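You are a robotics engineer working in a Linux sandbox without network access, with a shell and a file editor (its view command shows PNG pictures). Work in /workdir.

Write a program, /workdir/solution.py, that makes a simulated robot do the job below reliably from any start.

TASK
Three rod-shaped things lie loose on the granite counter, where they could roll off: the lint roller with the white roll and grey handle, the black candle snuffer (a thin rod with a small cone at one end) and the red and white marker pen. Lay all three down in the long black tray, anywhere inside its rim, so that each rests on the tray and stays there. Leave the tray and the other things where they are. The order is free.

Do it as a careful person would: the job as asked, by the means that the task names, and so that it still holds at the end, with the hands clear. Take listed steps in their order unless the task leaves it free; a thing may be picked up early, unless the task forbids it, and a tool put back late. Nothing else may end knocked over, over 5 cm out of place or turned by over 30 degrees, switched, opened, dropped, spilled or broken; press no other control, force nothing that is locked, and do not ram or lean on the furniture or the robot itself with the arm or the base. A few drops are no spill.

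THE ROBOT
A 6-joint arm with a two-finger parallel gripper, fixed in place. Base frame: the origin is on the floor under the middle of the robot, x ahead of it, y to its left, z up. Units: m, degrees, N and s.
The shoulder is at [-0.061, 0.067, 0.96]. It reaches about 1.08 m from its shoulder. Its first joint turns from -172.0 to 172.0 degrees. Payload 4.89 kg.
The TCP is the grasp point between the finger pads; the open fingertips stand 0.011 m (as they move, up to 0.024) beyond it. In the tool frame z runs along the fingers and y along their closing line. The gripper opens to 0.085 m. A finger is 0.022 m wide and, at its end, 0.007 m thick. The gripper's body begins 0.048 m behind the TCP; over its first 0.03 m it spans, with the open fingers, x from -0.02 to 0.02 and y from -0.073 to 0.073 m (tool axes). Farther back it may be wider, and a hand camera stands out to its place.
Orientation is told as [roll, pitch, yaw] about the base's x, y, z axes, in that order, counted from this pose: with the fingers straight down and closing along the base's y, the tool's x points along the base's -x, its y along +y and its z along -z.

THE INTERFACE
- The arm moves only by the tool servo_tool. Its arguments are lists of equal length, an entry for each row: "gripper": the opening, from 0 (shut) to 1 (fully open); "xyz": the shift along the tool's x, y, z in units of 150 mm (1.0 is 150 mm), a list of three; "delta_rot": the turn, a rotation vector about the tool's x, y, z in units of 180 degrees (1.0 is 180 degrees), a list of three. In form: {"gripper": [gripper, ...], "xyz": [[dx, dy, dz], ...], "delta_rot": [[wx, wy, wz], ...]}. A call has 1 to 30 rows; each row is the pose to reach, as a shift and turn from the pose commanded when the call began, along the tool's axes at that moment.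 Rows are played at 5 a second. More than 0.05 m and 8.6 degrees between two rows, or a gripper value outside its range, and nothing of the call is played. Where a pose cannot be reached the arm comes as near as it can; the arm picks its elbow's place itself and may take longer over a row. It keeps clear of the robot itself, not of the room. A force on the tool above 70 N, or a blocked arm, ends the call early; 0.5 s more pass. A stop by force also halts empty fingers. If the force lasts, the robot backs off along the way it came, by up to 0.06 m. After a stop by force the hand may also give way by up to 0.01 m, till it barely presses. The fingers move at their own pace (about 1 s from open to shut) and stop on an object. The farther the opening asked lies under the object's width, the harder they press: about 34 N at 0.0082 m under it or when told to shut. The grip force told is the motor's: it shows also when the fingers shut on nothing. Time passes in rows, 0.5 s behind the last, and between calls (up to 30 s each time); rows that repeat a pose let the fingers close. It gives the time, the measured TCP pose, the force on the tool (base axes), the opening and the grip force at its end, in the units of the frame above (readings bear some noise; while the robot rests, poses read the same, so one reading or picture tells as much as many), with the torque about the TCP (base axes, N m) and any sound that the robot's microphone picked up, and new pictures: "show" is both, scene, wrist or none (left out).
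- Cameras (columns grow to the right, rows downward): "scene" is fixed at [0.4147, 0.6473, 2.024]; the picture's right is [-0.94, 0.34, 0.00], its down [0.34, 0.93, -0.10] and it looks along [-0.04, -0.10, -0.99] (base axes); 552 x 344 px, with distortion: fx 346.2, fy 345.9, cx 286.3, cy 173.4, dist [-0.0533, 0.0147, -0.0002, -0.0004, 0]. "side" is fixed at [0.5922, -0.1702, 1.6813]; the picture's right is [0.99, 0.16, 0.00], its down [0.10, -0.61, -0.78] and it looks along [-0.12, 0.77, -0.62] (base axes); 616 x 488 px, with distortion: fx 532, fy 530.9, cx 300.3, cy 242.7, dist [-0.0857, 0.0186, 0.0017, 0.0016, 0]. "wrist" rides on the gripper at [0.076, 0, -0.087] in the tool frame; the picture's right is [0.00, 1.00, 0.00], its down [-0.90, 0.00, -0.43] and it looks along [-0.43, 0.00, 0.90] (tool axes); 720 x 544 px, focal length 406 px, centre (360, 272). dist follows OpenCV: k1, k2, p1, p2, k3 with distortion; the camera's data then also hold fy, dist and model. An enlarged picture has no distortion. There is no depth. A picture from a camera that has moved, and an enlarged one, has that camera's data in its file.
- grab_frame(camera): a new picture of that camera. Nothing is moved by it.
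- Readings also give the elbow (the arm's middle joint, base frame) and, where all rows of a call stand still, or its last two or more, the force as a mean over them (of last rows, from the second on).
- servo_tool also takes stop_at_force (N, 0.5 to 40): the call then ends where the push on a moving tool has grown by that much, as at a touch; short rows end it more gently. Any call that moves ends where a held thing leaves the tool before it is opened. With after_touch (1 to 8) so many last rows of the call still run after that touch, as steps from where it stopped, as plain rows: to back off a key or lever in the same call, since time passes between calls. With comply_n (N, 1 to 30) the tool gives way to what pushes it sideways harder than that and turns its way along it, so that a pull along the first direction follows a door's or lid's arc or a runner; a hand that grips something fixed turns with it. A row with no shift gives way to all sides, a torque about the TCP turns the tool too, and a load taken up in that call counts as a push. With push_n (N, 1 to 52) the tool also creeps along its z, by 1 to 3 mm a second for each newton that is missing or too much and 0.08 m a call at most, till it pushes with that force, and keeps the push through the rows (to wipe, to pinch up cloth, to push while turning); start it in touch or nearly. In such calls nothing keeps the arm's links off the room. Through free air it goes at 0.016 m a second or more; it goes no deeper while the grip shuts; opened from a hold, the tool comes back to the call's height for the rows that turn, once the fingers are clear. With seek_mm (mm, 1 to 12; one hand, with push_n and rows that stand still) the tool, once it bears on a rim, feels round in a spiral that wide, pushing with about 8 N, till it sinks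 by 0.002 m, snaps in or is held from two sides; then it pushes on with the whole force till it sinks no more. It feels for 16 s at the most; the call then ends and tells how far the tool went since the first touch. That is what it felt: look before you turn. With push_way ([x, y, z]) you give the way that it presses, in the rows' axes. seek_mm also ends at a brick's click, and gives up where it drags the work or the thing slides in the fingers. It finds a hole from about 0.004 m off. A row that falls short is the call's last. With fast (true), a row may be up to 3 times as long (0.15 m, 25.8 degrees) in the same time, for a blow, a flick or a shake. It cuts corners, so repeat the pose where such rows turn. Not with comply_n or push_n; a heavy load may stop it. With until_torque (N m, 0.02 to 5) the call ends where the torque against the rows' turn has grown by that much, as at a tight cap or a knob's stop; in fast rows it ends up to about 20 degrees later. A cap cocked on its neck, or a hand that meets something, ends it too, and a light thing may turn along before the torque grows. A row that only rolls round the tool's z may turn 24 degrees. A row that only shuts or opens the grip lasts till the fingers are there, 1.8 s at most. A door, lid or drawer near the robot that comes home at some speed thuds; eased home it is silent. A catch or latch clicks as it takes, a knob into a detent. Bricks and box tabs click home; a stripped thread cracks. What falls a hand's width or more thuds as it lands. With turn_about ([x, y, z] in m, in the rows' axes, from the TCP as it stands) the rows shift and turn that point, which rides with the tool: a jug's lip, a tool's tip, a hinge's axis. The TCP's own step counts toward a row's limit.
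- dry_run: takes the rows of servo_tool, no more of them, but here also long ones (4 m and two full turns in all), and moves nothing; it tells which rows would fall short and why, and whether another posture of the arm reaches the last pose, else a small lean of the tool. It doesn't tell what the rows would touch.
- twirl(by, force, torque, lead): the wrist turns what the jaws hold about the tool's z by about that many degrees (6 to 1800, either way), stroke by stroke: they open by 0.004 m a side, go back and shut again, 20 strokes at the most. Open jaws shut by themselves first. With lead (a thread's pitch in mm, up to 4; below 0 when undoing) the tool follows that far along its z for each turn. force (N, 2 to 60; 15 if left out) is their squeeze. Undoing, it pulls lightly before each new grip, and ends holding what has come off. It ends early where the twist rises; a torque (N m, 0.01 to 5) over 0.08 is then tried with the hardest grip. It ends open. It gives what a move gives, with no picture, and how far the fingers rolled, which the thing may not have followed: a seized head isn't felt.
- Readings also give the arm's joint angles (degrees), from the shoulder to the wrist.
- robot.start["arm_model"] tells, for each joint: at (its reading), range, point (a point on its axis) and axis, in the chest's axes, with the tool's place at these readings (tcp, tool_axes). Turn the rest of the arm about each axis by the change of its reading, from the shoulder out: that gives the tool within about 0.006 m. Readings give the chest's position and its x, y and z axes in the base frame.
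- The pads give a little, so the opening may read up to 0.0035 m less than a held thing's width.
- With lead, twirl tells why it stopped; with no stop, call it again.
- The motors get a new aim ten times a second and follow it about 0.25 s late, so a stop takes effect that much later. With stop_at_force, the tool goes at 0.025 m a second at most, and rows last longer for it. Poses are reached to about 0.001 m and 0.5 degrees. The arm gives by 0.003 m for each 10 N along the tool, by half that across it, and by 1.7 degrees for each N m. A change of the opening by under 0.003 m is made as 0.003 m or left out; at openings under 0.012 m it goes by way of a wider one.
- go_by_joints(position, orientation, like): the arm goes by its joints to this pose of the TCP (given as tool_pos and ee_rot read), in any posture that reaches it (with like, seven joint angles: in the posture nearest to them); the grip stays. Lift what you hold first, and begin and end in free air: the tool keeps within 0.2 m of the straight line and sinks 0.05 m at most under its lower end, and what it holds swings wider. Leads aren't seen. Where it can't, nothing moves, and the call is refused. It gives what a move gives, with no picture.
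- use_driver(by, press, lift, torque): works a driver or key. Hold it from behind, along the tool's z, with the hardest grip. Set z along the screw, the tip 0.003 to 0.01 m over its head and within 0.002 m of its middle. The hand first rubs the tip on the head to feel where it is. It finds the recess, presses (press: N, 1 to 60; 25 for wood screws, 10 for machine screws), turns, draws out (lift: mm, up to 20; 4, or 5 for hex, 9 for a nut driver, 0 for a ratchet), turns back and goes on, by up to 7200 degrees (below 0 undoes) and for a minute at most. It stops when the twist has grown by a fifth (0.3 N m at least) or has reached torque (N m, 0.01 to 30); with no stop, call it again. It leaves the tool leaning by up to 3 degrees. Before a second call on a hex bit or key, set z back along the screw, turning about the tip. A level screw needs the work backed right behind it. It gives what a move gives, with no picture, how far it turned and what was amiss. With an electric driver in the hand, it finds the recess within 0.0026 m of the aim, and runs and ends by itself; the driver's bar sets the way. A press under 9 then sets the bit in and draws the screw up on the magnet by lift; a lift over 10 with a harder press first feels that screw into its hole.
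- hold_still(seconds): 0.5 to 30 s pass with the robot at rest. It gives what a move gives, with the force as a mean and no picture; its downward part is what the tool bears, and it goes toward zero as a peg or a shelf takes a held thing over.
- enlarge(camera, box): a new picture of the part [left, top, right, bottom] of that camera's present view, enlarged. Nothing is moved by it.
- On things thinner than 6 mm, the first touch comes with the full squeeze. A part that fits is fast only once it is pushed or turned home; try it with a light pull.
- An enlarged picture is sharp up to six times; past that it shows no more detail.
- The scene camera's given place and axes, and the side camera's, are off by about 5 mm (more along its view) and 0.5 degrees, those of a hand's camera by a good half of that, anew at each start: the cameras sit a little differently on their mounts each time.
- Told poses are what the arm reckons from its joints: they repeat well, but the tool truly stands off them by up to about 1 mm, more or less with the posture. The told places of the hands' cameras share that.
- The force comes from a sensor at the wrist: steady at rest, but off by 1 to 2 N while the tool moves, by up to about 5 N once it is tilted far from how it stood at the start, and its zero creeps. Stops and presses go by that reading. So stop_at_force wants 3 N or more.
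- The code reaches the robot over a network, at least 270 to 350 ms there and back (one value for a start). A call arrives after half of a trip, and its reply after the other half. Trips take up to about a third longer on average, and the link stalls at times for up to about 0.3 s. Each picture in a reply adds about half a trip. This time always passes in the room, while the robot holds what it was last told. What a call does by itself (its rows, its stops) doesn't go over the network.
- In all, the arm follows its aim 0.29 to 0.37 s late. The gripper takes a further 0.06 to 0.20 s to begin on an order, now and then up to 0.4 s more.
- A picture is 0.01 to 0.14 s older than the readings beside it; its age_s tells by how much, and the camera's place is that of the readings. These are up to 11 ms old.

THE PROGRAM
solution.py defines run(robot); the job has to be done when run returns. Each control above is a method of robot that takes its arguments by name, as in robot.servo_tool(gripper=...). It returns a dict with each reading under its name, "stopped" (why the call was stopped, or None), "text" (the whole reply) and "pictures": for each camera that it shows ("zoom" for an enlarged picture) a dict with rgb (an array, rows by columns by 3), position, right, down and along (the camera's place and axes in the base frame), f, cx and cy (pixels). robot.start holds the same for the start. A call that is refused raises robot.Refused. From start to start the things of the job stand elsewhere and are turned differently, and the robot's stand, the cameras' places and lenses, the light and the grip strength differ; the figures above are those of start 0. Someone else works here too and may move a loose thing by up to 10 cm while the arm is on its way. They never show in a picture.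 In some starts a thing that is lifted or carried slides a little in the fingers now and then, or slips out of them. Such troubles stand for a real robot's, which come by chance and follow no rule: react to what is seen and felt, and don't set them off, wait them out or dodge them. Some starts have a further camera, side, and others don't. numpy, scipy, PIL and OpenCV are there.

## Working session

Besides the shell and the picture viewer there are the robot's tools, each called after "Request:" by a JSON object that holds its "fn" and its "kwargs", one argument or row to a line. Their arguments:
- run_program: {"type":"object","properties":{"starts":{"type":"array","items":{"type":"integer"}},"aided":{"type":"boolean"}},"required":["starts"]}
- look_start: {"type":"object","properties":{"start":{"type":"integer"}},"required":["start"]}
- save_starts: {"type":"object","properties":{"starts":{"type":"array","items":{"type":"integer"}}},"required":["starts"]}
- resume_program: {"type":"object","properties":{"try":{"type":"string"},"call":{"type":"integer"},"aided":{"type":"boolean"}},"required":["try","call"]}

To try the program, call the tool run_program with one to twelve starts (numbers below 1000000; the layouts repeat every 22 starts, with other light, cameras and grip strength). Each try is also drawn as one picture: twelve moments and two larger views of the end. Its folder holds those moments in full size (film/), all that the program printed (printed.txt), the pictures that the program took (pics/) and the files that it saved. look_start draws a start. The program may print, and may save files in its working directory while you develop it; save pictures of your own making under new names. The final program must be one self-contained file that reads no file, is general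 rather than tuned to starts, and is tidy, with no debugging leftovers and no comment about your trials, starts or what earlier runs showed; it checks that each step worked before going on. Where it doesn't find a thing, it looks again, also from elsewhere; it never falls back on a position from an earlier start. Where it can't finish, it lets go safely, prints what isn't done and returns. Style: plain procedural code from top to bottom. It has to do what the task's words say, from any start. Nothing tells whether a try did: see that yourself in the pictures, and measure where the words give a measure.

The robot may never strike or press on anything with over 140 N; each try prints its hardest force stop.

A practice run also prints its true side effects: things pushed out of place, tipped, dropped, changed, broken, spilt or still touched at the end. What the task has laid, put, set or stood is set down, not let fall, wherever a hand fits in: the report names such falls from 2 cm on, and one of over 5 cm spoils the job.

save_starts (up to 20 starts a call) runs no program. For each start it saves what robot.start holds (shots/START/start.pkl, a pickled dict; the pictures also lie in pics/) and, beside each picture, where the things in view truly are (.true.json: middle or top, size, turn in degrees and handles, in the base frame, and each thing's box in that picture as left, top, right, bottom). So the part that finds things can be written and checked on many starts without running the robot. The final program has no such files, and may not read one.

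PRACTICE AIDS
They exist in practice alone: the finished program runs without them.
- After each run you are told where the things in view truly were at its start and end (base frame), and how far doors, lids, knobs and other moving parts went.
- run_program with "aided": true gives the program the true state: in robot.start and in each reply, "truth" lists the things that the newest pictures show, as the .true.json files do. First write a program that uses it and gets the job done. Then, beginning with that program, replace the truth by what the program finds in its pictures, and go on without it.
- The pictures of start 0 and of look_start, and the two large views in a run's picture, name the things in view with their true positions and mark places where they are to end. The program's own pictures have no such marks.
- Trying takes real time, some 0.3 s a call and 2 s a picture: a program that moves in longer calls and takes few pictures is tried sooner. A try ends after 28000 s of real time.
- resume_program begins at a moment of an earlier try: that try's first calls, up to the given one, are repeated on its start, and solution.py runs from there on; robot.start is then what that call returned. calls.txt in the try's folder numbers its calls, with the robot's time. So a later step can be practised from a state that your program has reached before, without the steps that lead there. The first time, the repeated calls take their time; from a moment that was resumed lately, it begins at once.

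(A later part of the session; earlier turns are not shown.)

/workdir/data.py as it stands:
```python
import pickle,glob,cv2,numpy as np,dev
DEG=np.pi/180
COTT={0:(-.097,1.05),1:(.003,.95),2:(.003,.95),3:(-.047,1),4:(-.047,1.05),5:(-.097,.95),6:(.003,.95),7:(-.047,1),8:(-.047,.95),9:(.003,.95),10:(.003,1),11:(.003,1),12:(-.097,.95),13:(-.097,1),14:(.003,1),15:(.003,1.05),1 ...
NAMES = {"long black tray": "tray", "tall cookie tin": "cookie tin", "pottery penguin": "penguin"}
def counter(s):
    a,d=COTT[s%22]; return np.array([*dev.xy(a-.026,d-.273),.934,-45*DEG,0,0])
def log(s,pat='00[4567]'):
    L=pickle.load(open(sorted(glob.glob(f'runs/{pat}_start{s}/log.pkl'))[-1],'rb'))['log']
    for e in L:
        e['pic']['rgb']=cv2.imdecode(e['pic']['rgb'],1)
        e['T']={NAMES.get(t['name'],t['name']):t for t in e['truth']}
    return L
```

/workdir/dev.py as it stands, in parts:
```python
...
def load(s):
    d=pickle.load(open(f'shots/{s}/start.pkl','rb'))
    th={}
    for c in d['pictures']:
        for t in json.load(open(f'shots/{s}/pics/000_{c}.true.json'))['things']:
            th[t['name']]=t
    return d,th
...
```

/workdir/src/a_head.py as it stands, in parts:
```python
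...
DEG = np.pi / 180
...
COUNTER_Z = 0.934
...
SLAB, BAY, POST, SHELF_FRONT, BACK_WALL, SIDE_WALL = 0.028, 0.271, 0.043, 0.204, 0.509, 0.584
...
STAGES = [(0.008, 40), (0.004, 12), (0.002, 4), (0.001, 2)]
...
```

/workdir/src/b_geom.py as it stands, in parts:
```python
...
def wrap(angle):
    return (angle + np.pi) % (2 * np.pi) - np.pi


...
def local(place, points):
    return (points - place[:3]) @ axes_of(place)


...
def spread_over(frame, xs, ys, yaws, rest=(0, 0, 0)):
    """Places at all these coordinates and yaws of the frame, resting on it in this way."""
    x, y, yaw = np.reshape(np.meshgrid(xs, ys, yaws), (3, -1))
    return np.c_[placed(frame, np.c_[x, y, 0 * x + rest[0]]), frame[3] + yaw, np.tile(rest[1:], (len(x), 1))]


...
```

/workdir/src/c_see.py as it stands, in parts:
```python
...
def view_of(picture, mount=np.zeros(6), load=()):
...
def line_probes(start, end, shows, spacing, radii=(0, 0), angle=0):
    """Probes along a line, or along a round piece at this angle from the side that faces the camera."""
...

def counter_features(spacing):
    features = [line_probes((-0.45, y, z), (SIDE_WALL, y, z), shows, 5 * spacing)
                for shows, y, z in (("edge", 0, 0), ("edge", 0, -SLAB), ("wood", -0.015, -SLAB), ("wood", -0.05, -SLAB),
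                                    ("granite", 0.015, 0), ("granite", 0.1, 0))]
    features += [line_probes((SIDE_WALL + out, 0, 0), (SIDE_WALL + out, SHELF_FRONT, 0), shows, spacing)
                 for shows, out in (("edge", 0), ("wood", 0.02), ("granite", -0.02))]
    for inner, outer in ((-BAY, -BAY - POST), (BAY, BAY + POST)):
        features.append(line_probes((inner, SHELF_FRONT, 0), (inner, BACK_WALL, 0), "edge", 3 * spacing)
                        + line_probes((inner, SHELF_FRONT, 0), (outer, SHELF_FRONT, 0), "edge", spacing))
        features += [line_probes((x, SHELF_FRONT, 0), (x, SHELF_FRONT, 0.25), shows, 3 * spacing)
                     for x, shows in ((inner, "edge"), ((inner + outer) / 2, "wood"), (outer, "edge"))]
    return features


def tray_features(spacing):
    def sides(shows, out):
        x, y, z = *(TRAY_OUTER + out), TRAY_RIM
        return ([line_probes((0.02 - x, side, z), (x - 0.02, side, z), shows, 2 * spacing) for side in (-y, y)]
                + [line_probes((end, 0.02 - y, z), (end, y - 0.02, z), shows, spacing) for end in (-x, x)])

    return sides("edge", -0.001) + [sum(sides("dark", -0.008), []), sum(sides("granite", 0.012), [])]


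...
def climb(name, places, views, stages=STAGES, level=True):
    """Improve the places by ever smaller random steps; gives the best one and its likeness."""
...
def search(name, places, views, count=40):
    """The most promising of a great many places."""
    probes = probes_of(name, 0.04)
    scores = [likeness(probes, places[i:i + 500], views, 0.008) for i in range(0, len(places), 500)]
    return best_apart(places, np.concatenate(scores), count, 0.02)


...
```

View /workdir/v/a.png

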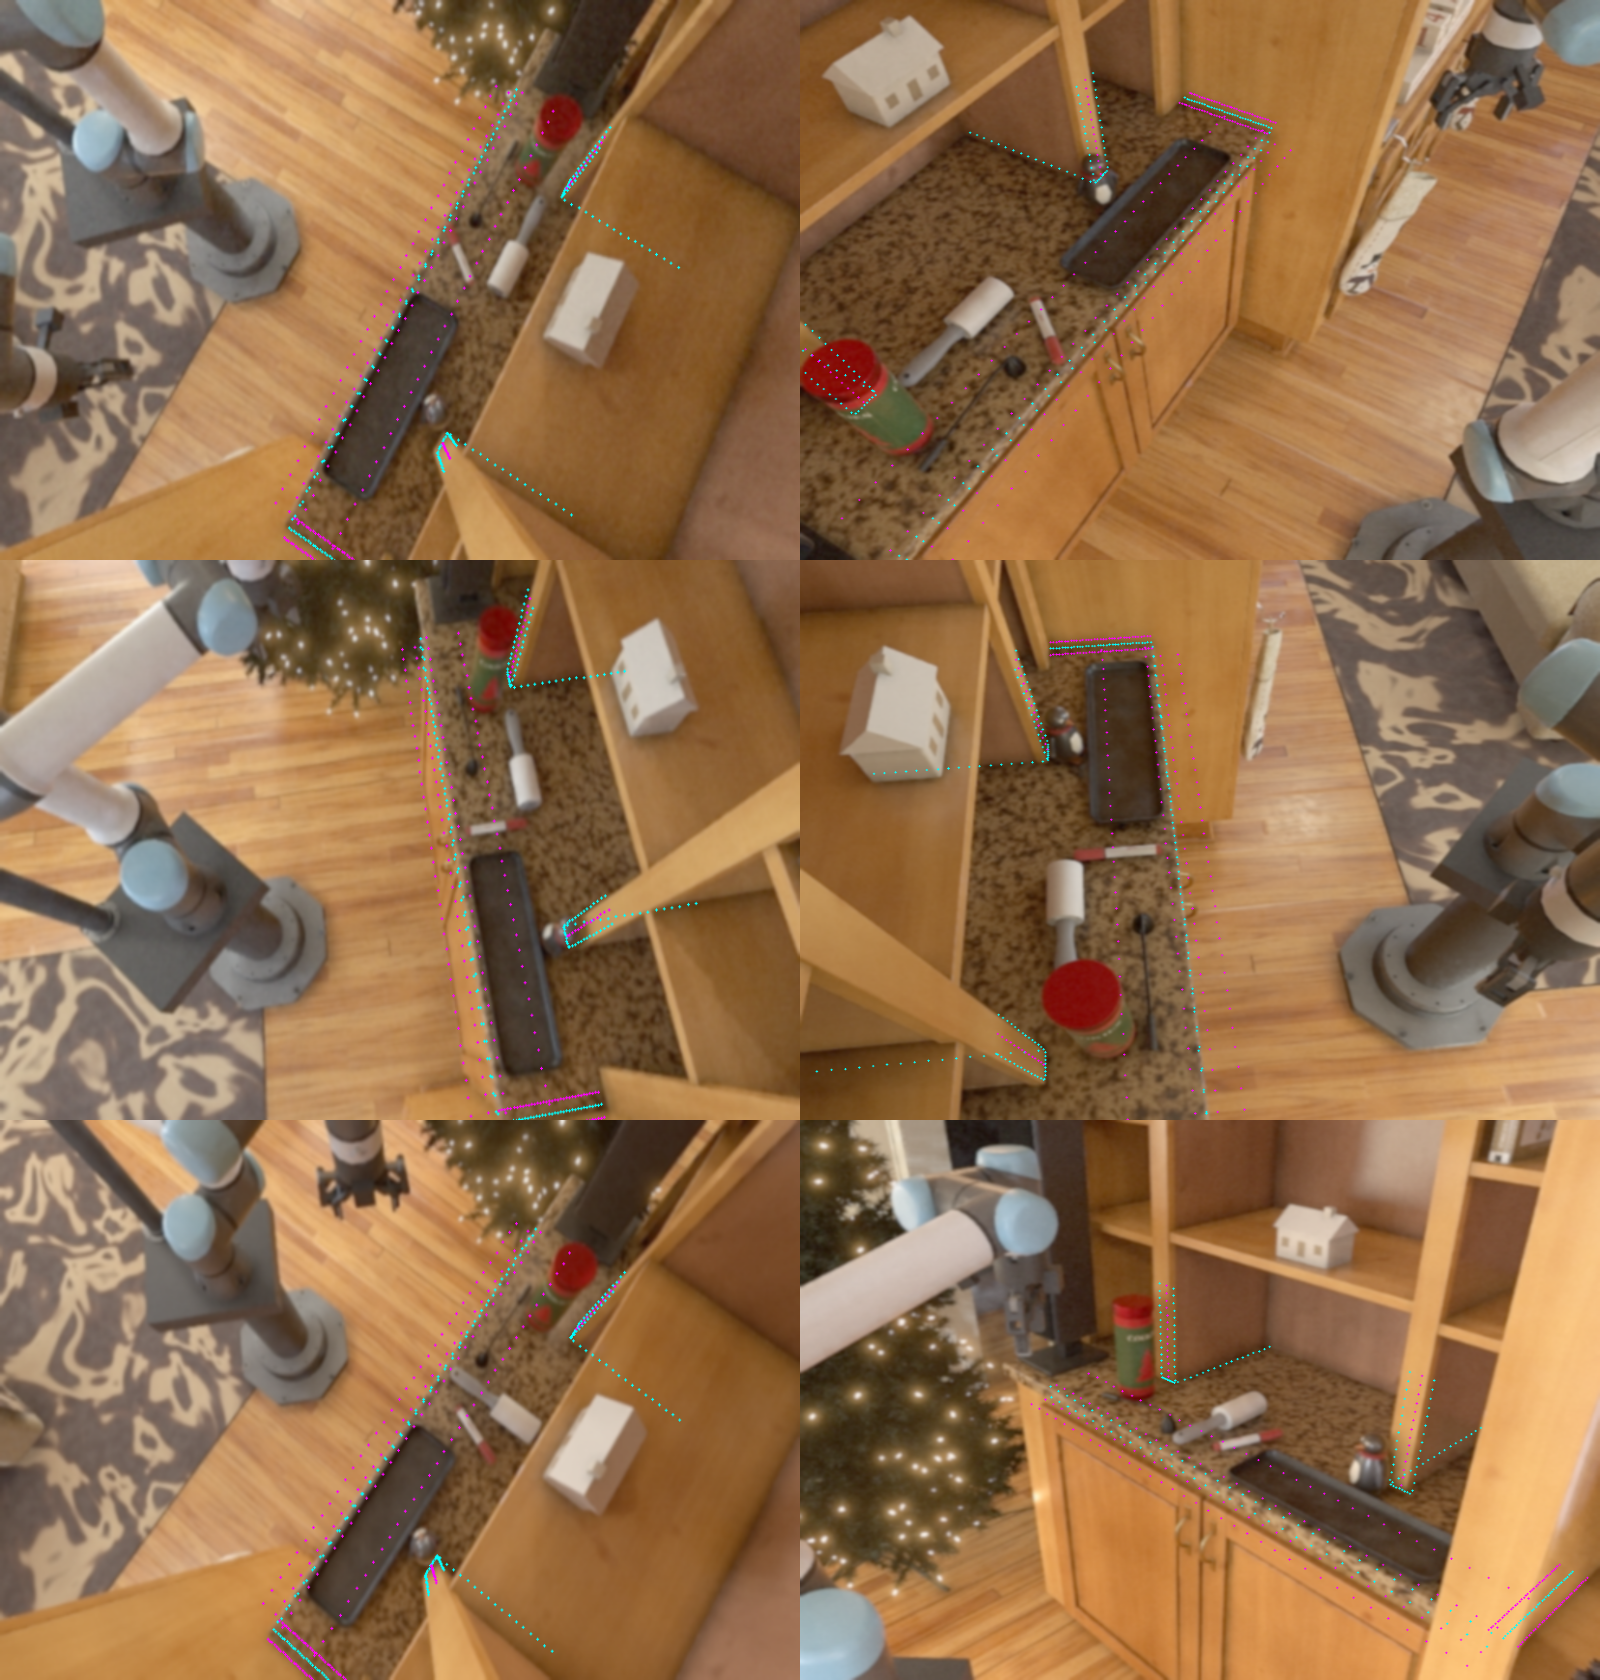

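```bash
cd /workdir && export OMP_NUM_THREADS=1 OPENBLAS_NUM_THREADS=1 && python - <<'EOF'
c=open('src/c_see.py').read()
i=c.index('def counter_features'); j=c.index('def tray_features')
c=c[:i]+'''def counter_features(spacing):
    def along(shows, *offsets):
        return sum((line_probes((-0.45, y, z), (SIDE_WALL, y, z), shows, 5 * spacing) for y, z in offsets), [])

    def across(shows, front, back, *xs):
        return sum((line_probes((x, front, 0), (x, back, 0), shows, 2 * spacing) for x in xs), [])

    def up(shows, *xs):
        return sum((line_probes((x, SHELF_FRONT, 0), (x, SHELF_FRONT, 0.25), shows, 3 * spacing) for x in xs), [])

    return [along("edge", (0, 0), (0, -SLAB)), along("wood", (-0.015, -SLAB), (-0.05, -SLAB)),
            along("granite", (0.015, 0), (0.15, 0)) + across("granite", 0, SHELF_FRONT, SIDE_WALL - 0.02),
            across("edge", 0, SHELF_FRONT, SIDE_WALL) + across("edge", SHELF_FRONT, 0.4, -BAY, BAY),
            up("edge", -BAY - POST, -BAY, BAY, BAY + POST),
            up("wood", -BAY - POST / 2, BAY + POST / 2) + across("wood", 0, SHELF_FRONT, SIDE_WALL + 0.02)]


'''+c[j:]
open('src/c_see.py','w').write(c)
EOF
cat > w24.py <<'EOF'
exec(open('t_see.py').read())
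import sys,glob
places = np.vstack([spread_over(np.array([0, 0, COUNTER_Z, yaw, 0, 0]), np.arange(-0.5, 0.5, 0.04),
                                    np.arange(0.4, 1.0, 0.025), [0]) for yaw in np.arange(0, 360, 3) * DEG])
for s in map(int,sys.argv[1:]):
    st=pickle.load(open(f'shots/{s}/start.pkl','rb')); c=data.counter(s); out=f'{s}'
    for cams in (['scene'],['scene','wrist'],['scene','side','wrist']):
        V=[view_of(st['pictures'][cam]) for cam in cams if cam in st['pictures']]
        p,sc=climb('counter',search('counter',places,V),V,[(.016,40),*STAGES[:2]])
        far=np.linalg.norm(places[:,:2]-c[:2],axis=1)>.12
        q,sf=climb('counter',search('counter',places[far],V),V,[(.016,40),*STAGES[:2]])
        out+=f' | {sc:.2f} {(local(c,p[:3])[:2]*1000).round()} {wrap(p[3]-c[3])/DEG:.1f} ({sf:.2f} {np.linalg.norm(q[:2]-c[:2])*1000:.0f})'
    print(out,flush=True)
EOF
(python w24.py $(seq 0 19) > v/o1 &  python w24.py $(seq 20 39) > v/o2; wait); cat v/o1 v/o2
```

```text
0 | 0.54 [ 0. 10.] -0.1 (0.34 584) | 0.50 [-2. 10.] -0.4 (0.34 89) | 0.48 [-1.  4.] -0.1 (0.42 578)
1 | 0.52 [ 4. 13.] 0.3 (0.41 574) | 0.49 [ 2. 13.] -0.1 (0.39 572) | 0.49 [ 0. 14.] -0.2 (0.36 799)
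2 | 0.53 [-8. 11.] 0.8 (0.38 565) | 0.46 [-0. 15.] 2.0 (0.38 380) | 0.47 [5. 9.] 2.1 (0.35 569)
3 | 0.47 [ 9. 16.] -0.2 (0.38 573) | 0.40 [ 8. 17.] -0.4 (0.34 552) | 0.42 [-1. 15.] -0.9 (0.40 587)
4 | 0.48 [3. 2.] 0.2 (0.37 512) | 0.44 [6. 1.] 0.5 (0.37 503) | 0.47 [ 3. -0.] 0.1 (0.38 573)
5 | 0.43 [ 6. 12.] -0.9 (0.42 596) | 0.43 [ 5. 12.] -0.9 (0.42 594) | 0.45 [5. 1.] -0.4 (0.38 589)
6 | 0.36 [ 5. 34.] -3.4 (0.33 463) | 0.37 [-1. 26.] -2.8 (0.33 463) | 0.45 [4. 7.] 1.1 (0.33 66)
7 | 0.48 [-4. -3.] 0.3 (0.39 570) | 0.46 [-2. -3.] 0.5 (0.39 570) | 0.49 [-5. -3.] 0.1 (0.31 568)
8 | 0.52 [-3. 11.] 0.6 (0.35 510) | 0.50 [-4. 13.] 0.8 (0.34 603) | 0.53 [-3. 12.] 0.4 (0.34 415)
9 | 0.51 [-4.  1.] -0.1 (0.37 591) | 0.46 [-5. -2.] -0.0 (0.33 466) | 0.49 [-5.  0.] -0.3 (0.42 577)
10 | 0.43 [ 9. -1.] 0.7 (0.34 626) | 0.40 [10.  9.] -0.9 (0.35 62) | 0.46 [5. 1.] 0.4 (0.36 58)
11 | 0.47 [13. -2.] 0.1 (0.39 599) | 0.46 [16. -1.] 0.5 (0.39 593) | 0.43 [14.  1.] 0.7 (0.30 545)
12 | 0.43 [580.   8.] 0.4 (0.43 580) | 0.45 [-4.  1.] 0.3 (0.40 581) | 0.46 [-3.  2.] 0.3 (0.31 771)
13 | 0.51 [9. 0.] 0.5 (0.35 541) | 0.45 [1. 2.] -0.6 (0.34 535) | 0.46 [4. 0.] 0.0 (0.30 779)
14 | 0.38 [-1.  3.] 1.0 (0.36 396) | 0.39 [-4. -0.] 0.2 (0.36 396) | 0.40 [-2.  3.] 0.8 (0.31 759)
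15 | 0.47 [-7. -3.] -0.2 (0.37 560) | 0.45 [-6. -1.] 0.1 (0.37 560) | 0.47 [-6. -1.] -0.1 (0.42 558)
16 | 0.50 [4. 8.] -0.1 (0.40 534) | 0.46 [7. 2.] 1.0 (0.40 539) | 0.48 [5. 7.] -0.0 (0.33 1038)
17 | 0.40 [-4. -3.] 1.1 (0.38 553) | 0.41 [-1.  1.] 2.1 (0.37 544) | 0.41 [ 2. -4.] 1.0 (0.32 544)
18 | 0.48 [-12.  13.] 0.2 (0.33 538) | 0.46 [-14.  11.] -0.2 (0.32 555) | 0.46 [-7. 10.] 0.7 (0.33 576)
19 | 0.50 [5. 2.] 1.8 (0.37 578) | 0.45 [3. 1.] 1.8 (0.36 286) | 0.45 [5. 3.] 2.2 (0.32 253)
20 | 0.43 [13.  3.] 0.2 (0.35 555) | 0.44 [12.  3.] 0.3 (0.35 571) | 0.37 [8. 2.] 0.3 (0.31 830)
21 | 0.50 [13.  6.] 0.8 (0.36 581) | 0.50 [7. 4.] -0.2 (0.35 652) | 0.50 [3. 7.] -0.7 (0.36 589)
22 | 0.37 [575. -12.] -2.8 (0.37 575) | 0.35 [ 2. 12.] -1.9 (0.34 460) | 0.41 [ 4. -1.] 1.0 (0.33 816)
23 | 0.40 [579.   6.] -2.0 (0.40 579) | 0.44 [-1. 13.] 0.8 (0.40 591) | 0.45 [-3. 12.] 0.5 (0.41 566)
24 | 0.39 [8. 6.] 0.4 (0.37 589) | 0.36 [589.   6.] 0.2 (0.36 589) | 0.39 [10.  4.] 0.1 (0.30 733)
25 | 0.48 [-16.  -1.] -0.5 (0.36 529) | 0.46 [-16.  -1.] -0.5 (0.36 529) | 0.45 [-18.  -1.] -0.9 (0.44 577)
26 | 0.48 [-11.  -9.] -0.1 (0.38 559) | 0.47 [-10.  -9.] -0.2 (0.38 559) | 0.47 [-12.  -9.] -0.1 (0.33 338)
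27 | 0.53 [-1. -1.] 0.1 (0.42 569) | 0.53 [ 1. -3.] 0.2 (0.37 582) | 0.48 [ 0. -2.] 0.1 (0.37 536)
28 | 0.46 [13.  7.] 0.9 (0.39 599) | 0.42 [13.  3.] 0.2 (0.38 598) | 0.46 [13.  6.] 0.6 (0.32 253)
29 | 0.37 [33. 29.] -2.5 (0.33 663) | 0.35 [23. 45.] -5.6 (0.33 663) | 0.38 [10.  5.] -0.1 (0.33 692)
30 | 0.43 [ 3. 12.] 0.4 (0.37 550) | 0.38 [ 7. 16.] 1.4 (0.33 444) | 0.43 [3. 5.] -0.2 (0.32 550)
31 | 0.40 [17. 35.] -3.9 (0.37 583) | 0.39 [12. 34.] -4.1 (0.37 593) | 0.40 [558.  -3.] -3.7 (0.40 558)
32 | 0.48 [-8.  2.] 1.0 (0.36 573) | 0.43 [-5.  1.] 1.3 (0.35 447) | 0.41 [-1.  5.] -0.5 (0.33 647)
33 | 0.43 [20.  6.] 1.5 (0.32 581) | 0.42 [13.  3.] 0.5 (0.30 187) | 0.40 [15.  5.] 1.3 (0.33 632)
34 | 0.43 [-2. -2.] 0.9 (0.43 584) | 0.42 [584.  -4.] 0.3 (0.42 584) | 0.41 [-2. -1.] 0.9 (0.31 586)
35 | 0.46 [ 8. -0.] -0.7 (0.37 771) | 0.45 [ 9. -2.] -0.6 (0.37 771) | 0.46 [5. 0.] -0.8 (0.34 777)
36 | 0.43 [-9.  2.] -0.7 (0.40 557) | 0.40 [-8.  2.] -0.4 (0.36 558) | 0.42 [-6.  0.] -0.5 (0.34 503)
37 | 0.47 [-2.  0.] -0.4 (0.34 567) | 0.47 [-3.  2.] -0.5 (0.31 418) | 0.52 [-3. -0.] -0.1 (0.38 554)
38 | 0.39 [11. 14.] -1.7 (0.38 609) | 0.40 [614.  -9.] -4.3 (0.39 618) | 0.40 [ 7. -3.] 0.3 (0.39 567)
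39 | 0.46 [5. 4.] -0.2 (0.35 566) | 0.46 [6. 2.] 0.1 (0.35 563) | 0.48 [ 3. -3.] 0.3 (0.41 573)
```

```bash
cd /workdir && ls && wc -l src/* && cat build.sh && cat src/a_head.py src/b_geom.py
```

```text
build.sh
data.py
dev.py
m1.py
m2.py
m3.py
mont.py
pics
q1.py
q10.py
q11.py
q2.py
q3.py
q4.py
q5.py
q6.py
q7.py
q8.py
q9.py
runs
shots
solution.py
src
src_v1
src_v2
start0
summ.py
t_plan.py
t_see.py
v
w1.py
w10.py
w11.py
w12.py
w13.py
w14.py
w15.py
w16.py
w17.py
w18.py
w19.py
w2.py
w20.py
w21.py
w22.py
w23.py
w24.py
w25.py
w3.py
w4.py
w5.py
w6.py
w7.py
w8.py
w9.py
  111 src/a_head.py
  212 src/b_geom.py
  263 src/c_see.py
  199 src/d_plan.py
   69 src/e_move.py
  146 src/f_job.py
   98 src/x_aided.py
   58 src/x_log.py
   33 src/y_truth.py
   40 src/z_drop.py
 1229 total
#!/bin/bash
cd /workdir
( for f in a_head b_geom c_see d_plan e_move f_job "$@"; do cat src/$f.py; [ $f != a_head ] && echo; done ) > solution.py
python -c "import ast;ast.parse(open('solution.py').read())" && wc -l solution.py
"""Lay the lint roller, the candle snuffer and the marker pen in the long black tray.

Lengths are in metres and angles in radians, in the base frame.
The place of a thing is (x, y, z, yaw, tilt, roll about its length).
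The pose of the hand is (x, y, z, yaw, roll, pitch): the fingers start straight down and are
turned about the vertical, then about the line across the jaws, then about their closing line.
A grip is (spot along the thing, yaw of the hand against the thing, roll, pitch, set-back of the
TCP behind the thing's axis).
"""
import itertools

import cv2
import numpy as np
from scipy.optimize import least_squares
from scipy.spatial.transform import Rotation

DEG = np.pi / 180
UP = np.array([0.0, 0.0, 1.0])

# ---------------------------------------------------------------- sizes

FINGERS_DOWN = np.diag([-1.0, 1.0, -1.0])
FULL_GAP = 0.085
SHOULDER = np.array([0.06, 0.0, 0.96])
UPPER_ARM, FOREARM, WRIST_LINK, WRIST_SIDE, ARM_SIDE, HAND_LENGTH = 0.425, 0.392, 0.1, 0.127, 0.134, 0.242

COUNTER_Z = 0.934
TRAY_FLOOR = 0.004
TRAY_RIM = 0.022
TRAY_OUTER = np.array([0.2, 0.06])
TRAY_INNER = np.array([0.193, 0.053])

# Boxes (x0, x1, y0, y1, z0, z1) from the middle of the counter's front edge; y runs to the back.
SLAB, BAY, POST, SHELF_FRONT, BACK_WALL, SIDE_WALL = 0.028, 0.271, 0.043, 0.204, 0.509, 0.584
FURNITURE = [(-1.0, 1.0, 0.0, 0.6, -0.9, -0.015),
             (-1.0, 1.0, SHELF_FRONT, 0.6, 0.335, 1.2),
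             (-1.0, -BAY, SHELF_FRONT, 0.6, 0.0, 1.2),
             (BAY, BAY + 0.06, SHELF_FRONT, 0.6, 0.0, 1.2),
             (BAY, 1.0, SHELF_FRONT, 0.6, 0.3, 1.2),
             (SIDE_WALL - 0.07, 1.0, SHELF_FRONT, 0.6, 0.0, 1.2),
             (-1.0, 1.0, BACK_WALL, 0.6, 0.0, 1.2),
             (SIDE_WALL, 1.0, -0.27, 0.6, -0.9, 1.2),
             (-1.0, -0.455, 0.02, 0.6, 0.0, 1.2)]

# The round parts of each thing: the colour, then the outline as points (along, height, radius).
PARTS = {
    "marker pen": [("red", (-0.0675, 0.0, 0.008), (-0.06, 0.0, 0.008)),
                   ("pale", (-0.06, 0.0, 0.0085), (0.019, 0.0, 0.0085)),
                   ("red", (0.019, 0.0, 0.0095), (0.0675, 0.0, 0.009))],
    "lint roller": [("pale", (-0.107, 0.0, 0.011), (-0.077, 0.0, 0.0155), (-0.023, 0.0, 0.011), (0.008, 0.0, 0.014)),
                    ("pale", (0.008, 0.0, 0.026), (0.1085, 0.0, 0.026))],
    "candle snuffer": [("dark", (-0.11, 0.001, 0.0042), (-0.0605, 0.0, 0.0042)),
                       ("dark", (-0.0605, 0.0, 0.0021), (0.0635, 0.0, 0.0021), (0.089, -0.0055, 0.0021)),
                       ("dark", (0.0895, -0.008, 0.004), (0.0885, -0.025, 0.0135), (0.0845, -0.048, 0.016))],
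    "cookie tin": [("red", (0.0, 0.001, 0.037), (0.0, 0.012, 0.037)),
                   ("green", (0.0, 0.012, 0.037), (0.0, 0.183, 0.038)),
                   ("red", (0.0, 0.183, 0.038), (0.0, 0.231, 0.04))],
    "penguin": [("glaze", (0.0, 0.014, 0.026), (0.0, 0.042, 0.033), (0.0, 0.079, 0.021)),
                ("red", (0.0, 0.081, 0.022), (0.0, 0.085, 0.022)),
                ("glaze", (0.0, 0.094, 0.02), (0.0, 0.105, 0.02))],
}
RODS = ["marker pen", "lint roller", "candle snuffer"]
ROUND = ["marker pen", "lint roller"]
# The room that a standing thing takes up, as cylinders (radius, bottom, top).
STANDING = {"cookie tin": [(0.039, 0.0, 0.19), (0.042, 0.19, 0.231)],
            "penguin": [(0.038, 0.0, 0.07), (0.03, 0.07, 0.121)]}
# The ways in which a rod rests on level ground: (height of its origin, tilt, roll).
RESTS = {"marker pen": [(0.009, 0.0, 0.0)],
         "lint roller": [(0.0255, 0.0, 0.0)],
         "candle snuffer": [(0.028, -12.6 * DEG, 0.0), (0.004, 0.0, 110 * DEG), (0.004, 0.0, -110 * DEG)]}

# Middle and spread of (log green, log red/green, log green/blue), counted from the granite's.
GRANITE = np.array([3.95, 0.44, 0.58])
COLOURS = {"granite": ((0.1, 0.0, 0.0), (0.33, 0.1, 0.15)),
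           "wood": ((0.85, 0.09, 0.24), (0.33, 0.1, 0.2)),
           "pale": ((1.1, -0.33, -0.47), (0.45, 0.13, 0.16)),
           "glaze": ((0.05, -0.3, -0.42), (0.35, 0.12, 0.15)),
           "black": ((-0.6, -0.1, -0.22), (0.35, 0.17, 0.22)),
           "red": ((0.0, 0.65, -0.38), (0.55, 0.25, 0.25)),
           "green": ((0.0, -0.55, 0.0), (0.45, 0.15, 0.2))}
CHANNELS = [*COLOURS, "dark", "edge"]
EDGE = CHANNELS.index("edge")
UNSEEN = 0.2
# The likeness from which a thing counts as found.
FOUND = {"counter": 0.25, "tray": 0.4, "cookie tin": 0.22, "penguin": 0.25,
         "marker pen": 0.36, "lint roller": 0.36, "candle snuffer": 0.42}
SURE = 0.55
# The steps of a fit: (how blurred the pictures are, how many places are kept).
STAGES = [(0.008, 40), (0.004, 12), (0.002, 4), (0.001, 2)]

# Where a rod may be held, the best spot first, and the spot above which it balances.
SPOTS = {"marker pen": [0.0, -0.018, 0.018, -0.036, 0.036],
         "lint roller": [0.03, 0.05, 0.07, -0.02, -0.045],
         "candle snuffer": [0.015, 0.035, -0.01, -0.035]}

TIP_CLEARANCE = 0.002
LEAST_ROOM = 0.002
AMPLE_ROOM = 0.015
HOVER = 0.09
ROLLS = np.arange(-42, 43, 7) * DEG
PITCHES = np.arange(-40, 41, 10) * DEG
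CARRY_HEIGHTS = (0.04, 0.05, 0.068, 0.095, 0.135)
NO_WAY = 50.0

# Poses of the hand to look from, in the counter's frame: (x, y, height, yaw, pitch), angles in degrees.
LOOKOUTS = [(0.12, -0.03, 0.28, 0, -20), (-0.14, -0.03, 0.28, 0, -20), (0.02, -0.01, 0.27, -55, -10),
            (0.16, -0.01, 0.27, 55, -10), (0.35, -0.01, 0.26, 0, -10)]
FURTHER_LOOKOUTS = [(0.3, 0.02, 0.2, -35, 0), (0.1, 0.1, 0.2, 0, -25), (-0.1, 0.0, 0.28, 45, -20),
                    (-0.26, -0.06, 0.27, 10, -15)]
# The yaws and pitches from which to look at one thing more closely.
CLOSER_LOOKS = [(80, -10), (30, 10), (0, -30), (-30, 10), (-80, -10)]

# ---------------------------------------------------------------- geometry


def wrap(angle):
    return (angle + np.pi) % (2 * np.pi) - np.pi


def unit(vectors):
    return vectors / np.maximum(np.linalg.norm(vectors, axis=-1, keepdims=True), 1e-9)


def axes_of(places):
    return Rotation.from_euler("ZYX", places[..., 3:]).as_matrix()


def turned(places, vectors):
    """Vectors (m, 3) of a thing's own frame, in the base frame for the place or each of the places."""
    return np.asarray(vectors, float) @ axes_of(places).swapaxes(-1, -2)


def placed(places, points):
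    return places[..., None, :3] + turned(places, points)


def local(place, points):
    return (points - place[:3]) @ axes_of(place)


def tool_axes(poses):
    return Rotation.from_euler("ZXY", poses[..., 3:]).as_matrix() @ FINGERS_DOWN


def backed_off(poses, distance):
    moved = np.array(poses)
    moved[..., :3] -= distance * tool_axes(poses)[..., 2]
    return moved


def raised(poses, height):
    return poses + np.array([0, 0, height, 0, 0, 0])


def pieces_of(*parts):
    """The straight pieces of the parts, as (start, end, start radius, end radius) in the thing's frame."""
    return [(np.array([start[0], 0, start[1]]), np.array([end[0], 0, end[1]]), start[2], end[2])
            for _, *outline in parts for start, end in zip(outline, outline[1:])]


def balls_of(name):
    """Rows (x, y, z, radius) that fill the thing, in its own frame."""
    rows = []
    for start, end, first, last in pieces_of(*PARTS[name]):
        length = np.linalg.norm(end - start)
        inset = min(0.6 * min(first, last) / length, 0.5)
        for share in np.linspace(inset, 1 - min(0.6 * last / length, 0.5), int(length / 0.016) + 2):
            rows.append([*(start + share * (end - start)), first + share * (last - first)])
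    return np.array(rows)


def axis_at(name, spot):
    """The point on the rod's axis at this spot, the axis' direction and the radius there."""
    for start, end, first, last in pieces_of(*PARTS[name]):
        if spot <= end[0]:
            share = (spot - start[0]) / (end[0] - start[0])
            return start + share * (end - start), unit(end - start), first + share * (last - first)


def spread_over(frame, xs, ys, yaws, rest=(0, 0, 0)):
    """Places at all these coordinates and yaws of the frame, resting on it in this way."""
    x, y, yaw = np.reshape(np.meshgrid(xs, ys, yaws), (3, -1))
    return np.c_[placed(frame, np.c_[x, y, 0 * x + rest[0]]), frame[3] + yaw, np.tile(rest[1:], (len(x), 1))]


def nearest_rest(name, place):
    return min(RESTS[name], key=lambda rest: abs(wrap(rest[2] - place[5])))


def ground_under(world, places):
    """The height of the counter or of the tray's floor under each of the places."""
    over_tray = "tray" in world and (abs(local(world["tray"], places[..., :3])[..., :2]) < TRAY_OUTER).all(-1)
    return COUNTER_Z + TRAY_FLOOR * over_tray


def lies_in_tray(world, name):
    """Whether the rod rests on the tray's floor, all of it inside the rim."""
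    place, balls = world[name], balls_of(name)
    height, tilt, _ = nearest_rest(name, place)
    inside = abs(local(world["tray"], placed(place, balls[:, :3]))[:, :2]) + 0.5 * balls[:, 3:] < TRAY_INNER
    return inside.all() and place[2] - height < COUNTER_Z + TRAY_FLOOR + 0.005 and abs(place[4] - tilt) < 4 * DEG


# ---------------------------------------------------------------- room to move
# An obstacle is an upright prism: (x, y, yaw, half length, half width, rounding, bottom, top).


def box_prisms(place, boxes):
    rows = []
    for x0, x1, y0, y1, z0, z1 in boxes:
        x, y, z = placed(place, [[(x0 + x1) / 2, (y0 + y1) / 2, 0]])[0]
        rows.append([x, y, place[3], (x1 - x0) / 2, (y1 - y0) / 2, 0, z + z0, z + z1])
    return rows


def prisms_of(name, place):
    if name == "counter":
        return box_prisms(place, FURNITURE)
    if name == "tray":
        (a, b), (c, d) = TRAY_OUTER, TRAY_INNER
        walls = [(-a, a, d, b), (-a, a, -b, -d), (c, a, -b, b), (-a, -c, -b, b)]
        corners = [(*sorted([i * (c - 0.005), i * a]), *sorted([j * (d - 0.005), j * b]))
                   for i in (-1, 1) for j in (-1, 1)]
        return box_prisms(place, [(*wall, 0, TRAY_RIM) for wall in walls + corners])
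    if name in STANDING:
        return [[*place[:2], 0, 0, 0, radius, COUNTER_Z + bottom, COUNTER_Z + top]
                for radius, bottom, top in STANDING[name]]
    rows = []
    for start, end, first, last in pieces_of(*PARTS[name]):
        (x0, y0, z0), (x1, y1, z1) = placed(place, [start, end])
        radius, length = max(first, last), np.hypot(x1 - x0, y1 - y0)
        if length > abs(z1 - z0):
            shape = [length / 2, radius, 0, COUNTER_Z, max(z0, z1) + radius]
        else:
            shape = [0, 0, radius, COUNTER_Z, max(z0, z1) + first]
        rows.append([(x0 + x1) / 2, (y0 + y1) / 2, np.arctan2(y1 - y0, x1 - x0), *shape])
    return rows


def obstacles(world, without=()):
    return [row for name, place in world.items() if name not in without for row in prisms_of(name, place)]


def room(balls, prisms):
    """The least distance between the balls (n, m, 4) and the prisms, for each of the n cases."""
    x, y, z, radius = np.moveaxis(balls.astype(np.float32), -1, 0).copy()
    least = np.full(x.shape, 1.0, np.float32)
    for px, py, yaw, length, width, rounding, bottom, top in np.array(prisms, np.float32):
        cos, sin = np.cos(yaw), np.sin(yaw)
        along = np.maximum(abs((x - px) * cos + (y - py) * sin) - length, 0)
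        across = np.maximum(abs((y - py) * cos - (x - px) * sin) - width, 0)
        flat = np.maximum(np.sqrt(along ** 2 + across ** 2) - rounding, 0)
        high = np.maximum(np.maximum(bottom - z, z - top), 0)
        np.minimum(least, flat ** 2 + high ** 2, out=least)
    return (np.sqrt(least) - radius).min(-1)


def tip_depth(gap):
    """How far the fingertips stand beyond the TCP at this opening."""
    return 0.024 - 0.013 * ((gap - 0.009) / 0.076) ** 2


def tip_drop(poses, gap):
    """How far the lowest corner of the fingertips lies under the TCP."""
    x, y, z = tool_axes(poses)[..., 2, :].T
    return 0.011 * abs(x) + (gap / 2 + 0.007) * abs(y) - tip_depth(gap) * z


def finger_balls(gap):
    """Rows (x, y, z, radius) that cover the fingers, in the tool frame."""
    finger = [(0.007, 0.0035, 0.004, 0.0045), (0.0055, 0.006, 0.015, 0.007),
              (0.004, 0.008, 0.03, 0.009), (0.004, 0.016, 0.05, 0.017)]
    return np.array([[i * x, j * (gap / 2 + out), tip_depth(gap) - back, radius]
                     for x, out, back, radius in finger for i in (-1, 1) for j in (-1, 1)])


def hand_balls(gap):
    """Rows (x, y, z, radius) that cover the knuckles, the palm, the camera and the wrist."""
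    knuckle = 0.032 + 0.5 * gap / 2
    return np.array([[0, knuckle, -0.055, 0.024], [0, -knuckle, -0.055, 0.024],
                     [0, 0.046, -0.085, 0.026], [0, -0.046, -0.085, 0.026], [0, 0, -0.08, 0.04],
                     [0.081, 0, -0.097, 0.032], [0.05, 0, -0.105, 0.02], [-0.04, 0, -0.11, 0.024],
                     *[[0, 0, -back, 0.05] for back in (0.115, 0.15, 0.185, 0.22, 0.25, 0.27)]])


def on_hand(poses, balls):
    centres = poses[:, None, :3] + balls[:, :3] @ tool_axes(poses).transpose(0, 2, 1)
    return np.concatenate([centres, np.broadcast_to(balls[:, 3:], (len(poses), len(balls), 1))], -1)


def arm_at(poses):
    """Balls that cover the arm at these poses, and how well the joints stay inside their ranges."""
    axes = tool_axes(poses)
    wrist = poses[:, :3] - HAND_LENGTH * axes[..., 2]
    x, y, _ = (wrist - SHOULDER).T
    bearing = np.arctan2(y, x) - np.arcsin(np.minimum(ARM_SIDE / np.hypot(x, y), 1))
    left = np.stack([-np.sin(bearing), np.cos(bearing), 0 * bearing], -1)
    link = unit(np.cross(axes[..., 2], left))
    bend = wrist - WRIST_LINK * link
    end = bend - WRIST_SIDE * left
    span = np.linalg.norm(end - SHOULDER, axis=-1, keepdims=True)
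    out = (end - SHOULDER) / span
    along = np.minimum((span ** 2 + UPPER_ARM ** 2 - FOREARM ** 2) / (2 * span), UPPER_ARM)
    elbow = SHOULDER + along * out + np.sqrt(UPPER_ARM ** 2 - along ** 2) * np.cross(out, left)
    centres = [wrist - 0.05 * link, bend, bend - 0.025 * link, bend - 0.06 * left, end, end - 0.025 * left]
    centres += [end + share * (elbow - end) for share in (0.15, 0.3, 0.5, 0.75)]
    balls = np.concatenate([np.stack(centres, 1), np.full((len(poses), len(centres), 1), 0.055)], -1)
    twist = np.arctan2((link * axes[..., 1]).sum(-1), -(link * axes[..., 0]).sum(-1))
    twist = wrap(twist - bearing + poses[:, 3]) + bearing - poses[:, 3]
    slack = np.minimum(0.5 * (UPPER_ARM + FOREARM - 0.005 - span[:, 0]), 0.05 * (165 * DEG - abs(twist)))
    return balls, slack


def robot_room(poses, gap, prisms, load=None):
    """The room that the robot has at each pose; load holds the balls of what it carries."""
    arm, slack = arm_at(poses)
    hand = np.vstack([finger_balls(gap), hand_balls(gap)] + ([] if load is None else [load]))
    return np.minimum(room(np.concatenate([on_hand(poses, hand), arm], 1), prisms), slack)


def tightness(distance):
    """A cost that is zero with ample room and grows as the room shrinks."""
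    return 4 * np.maximum(1 - distance / AMPLE_ROOM, 0) ** 2
```

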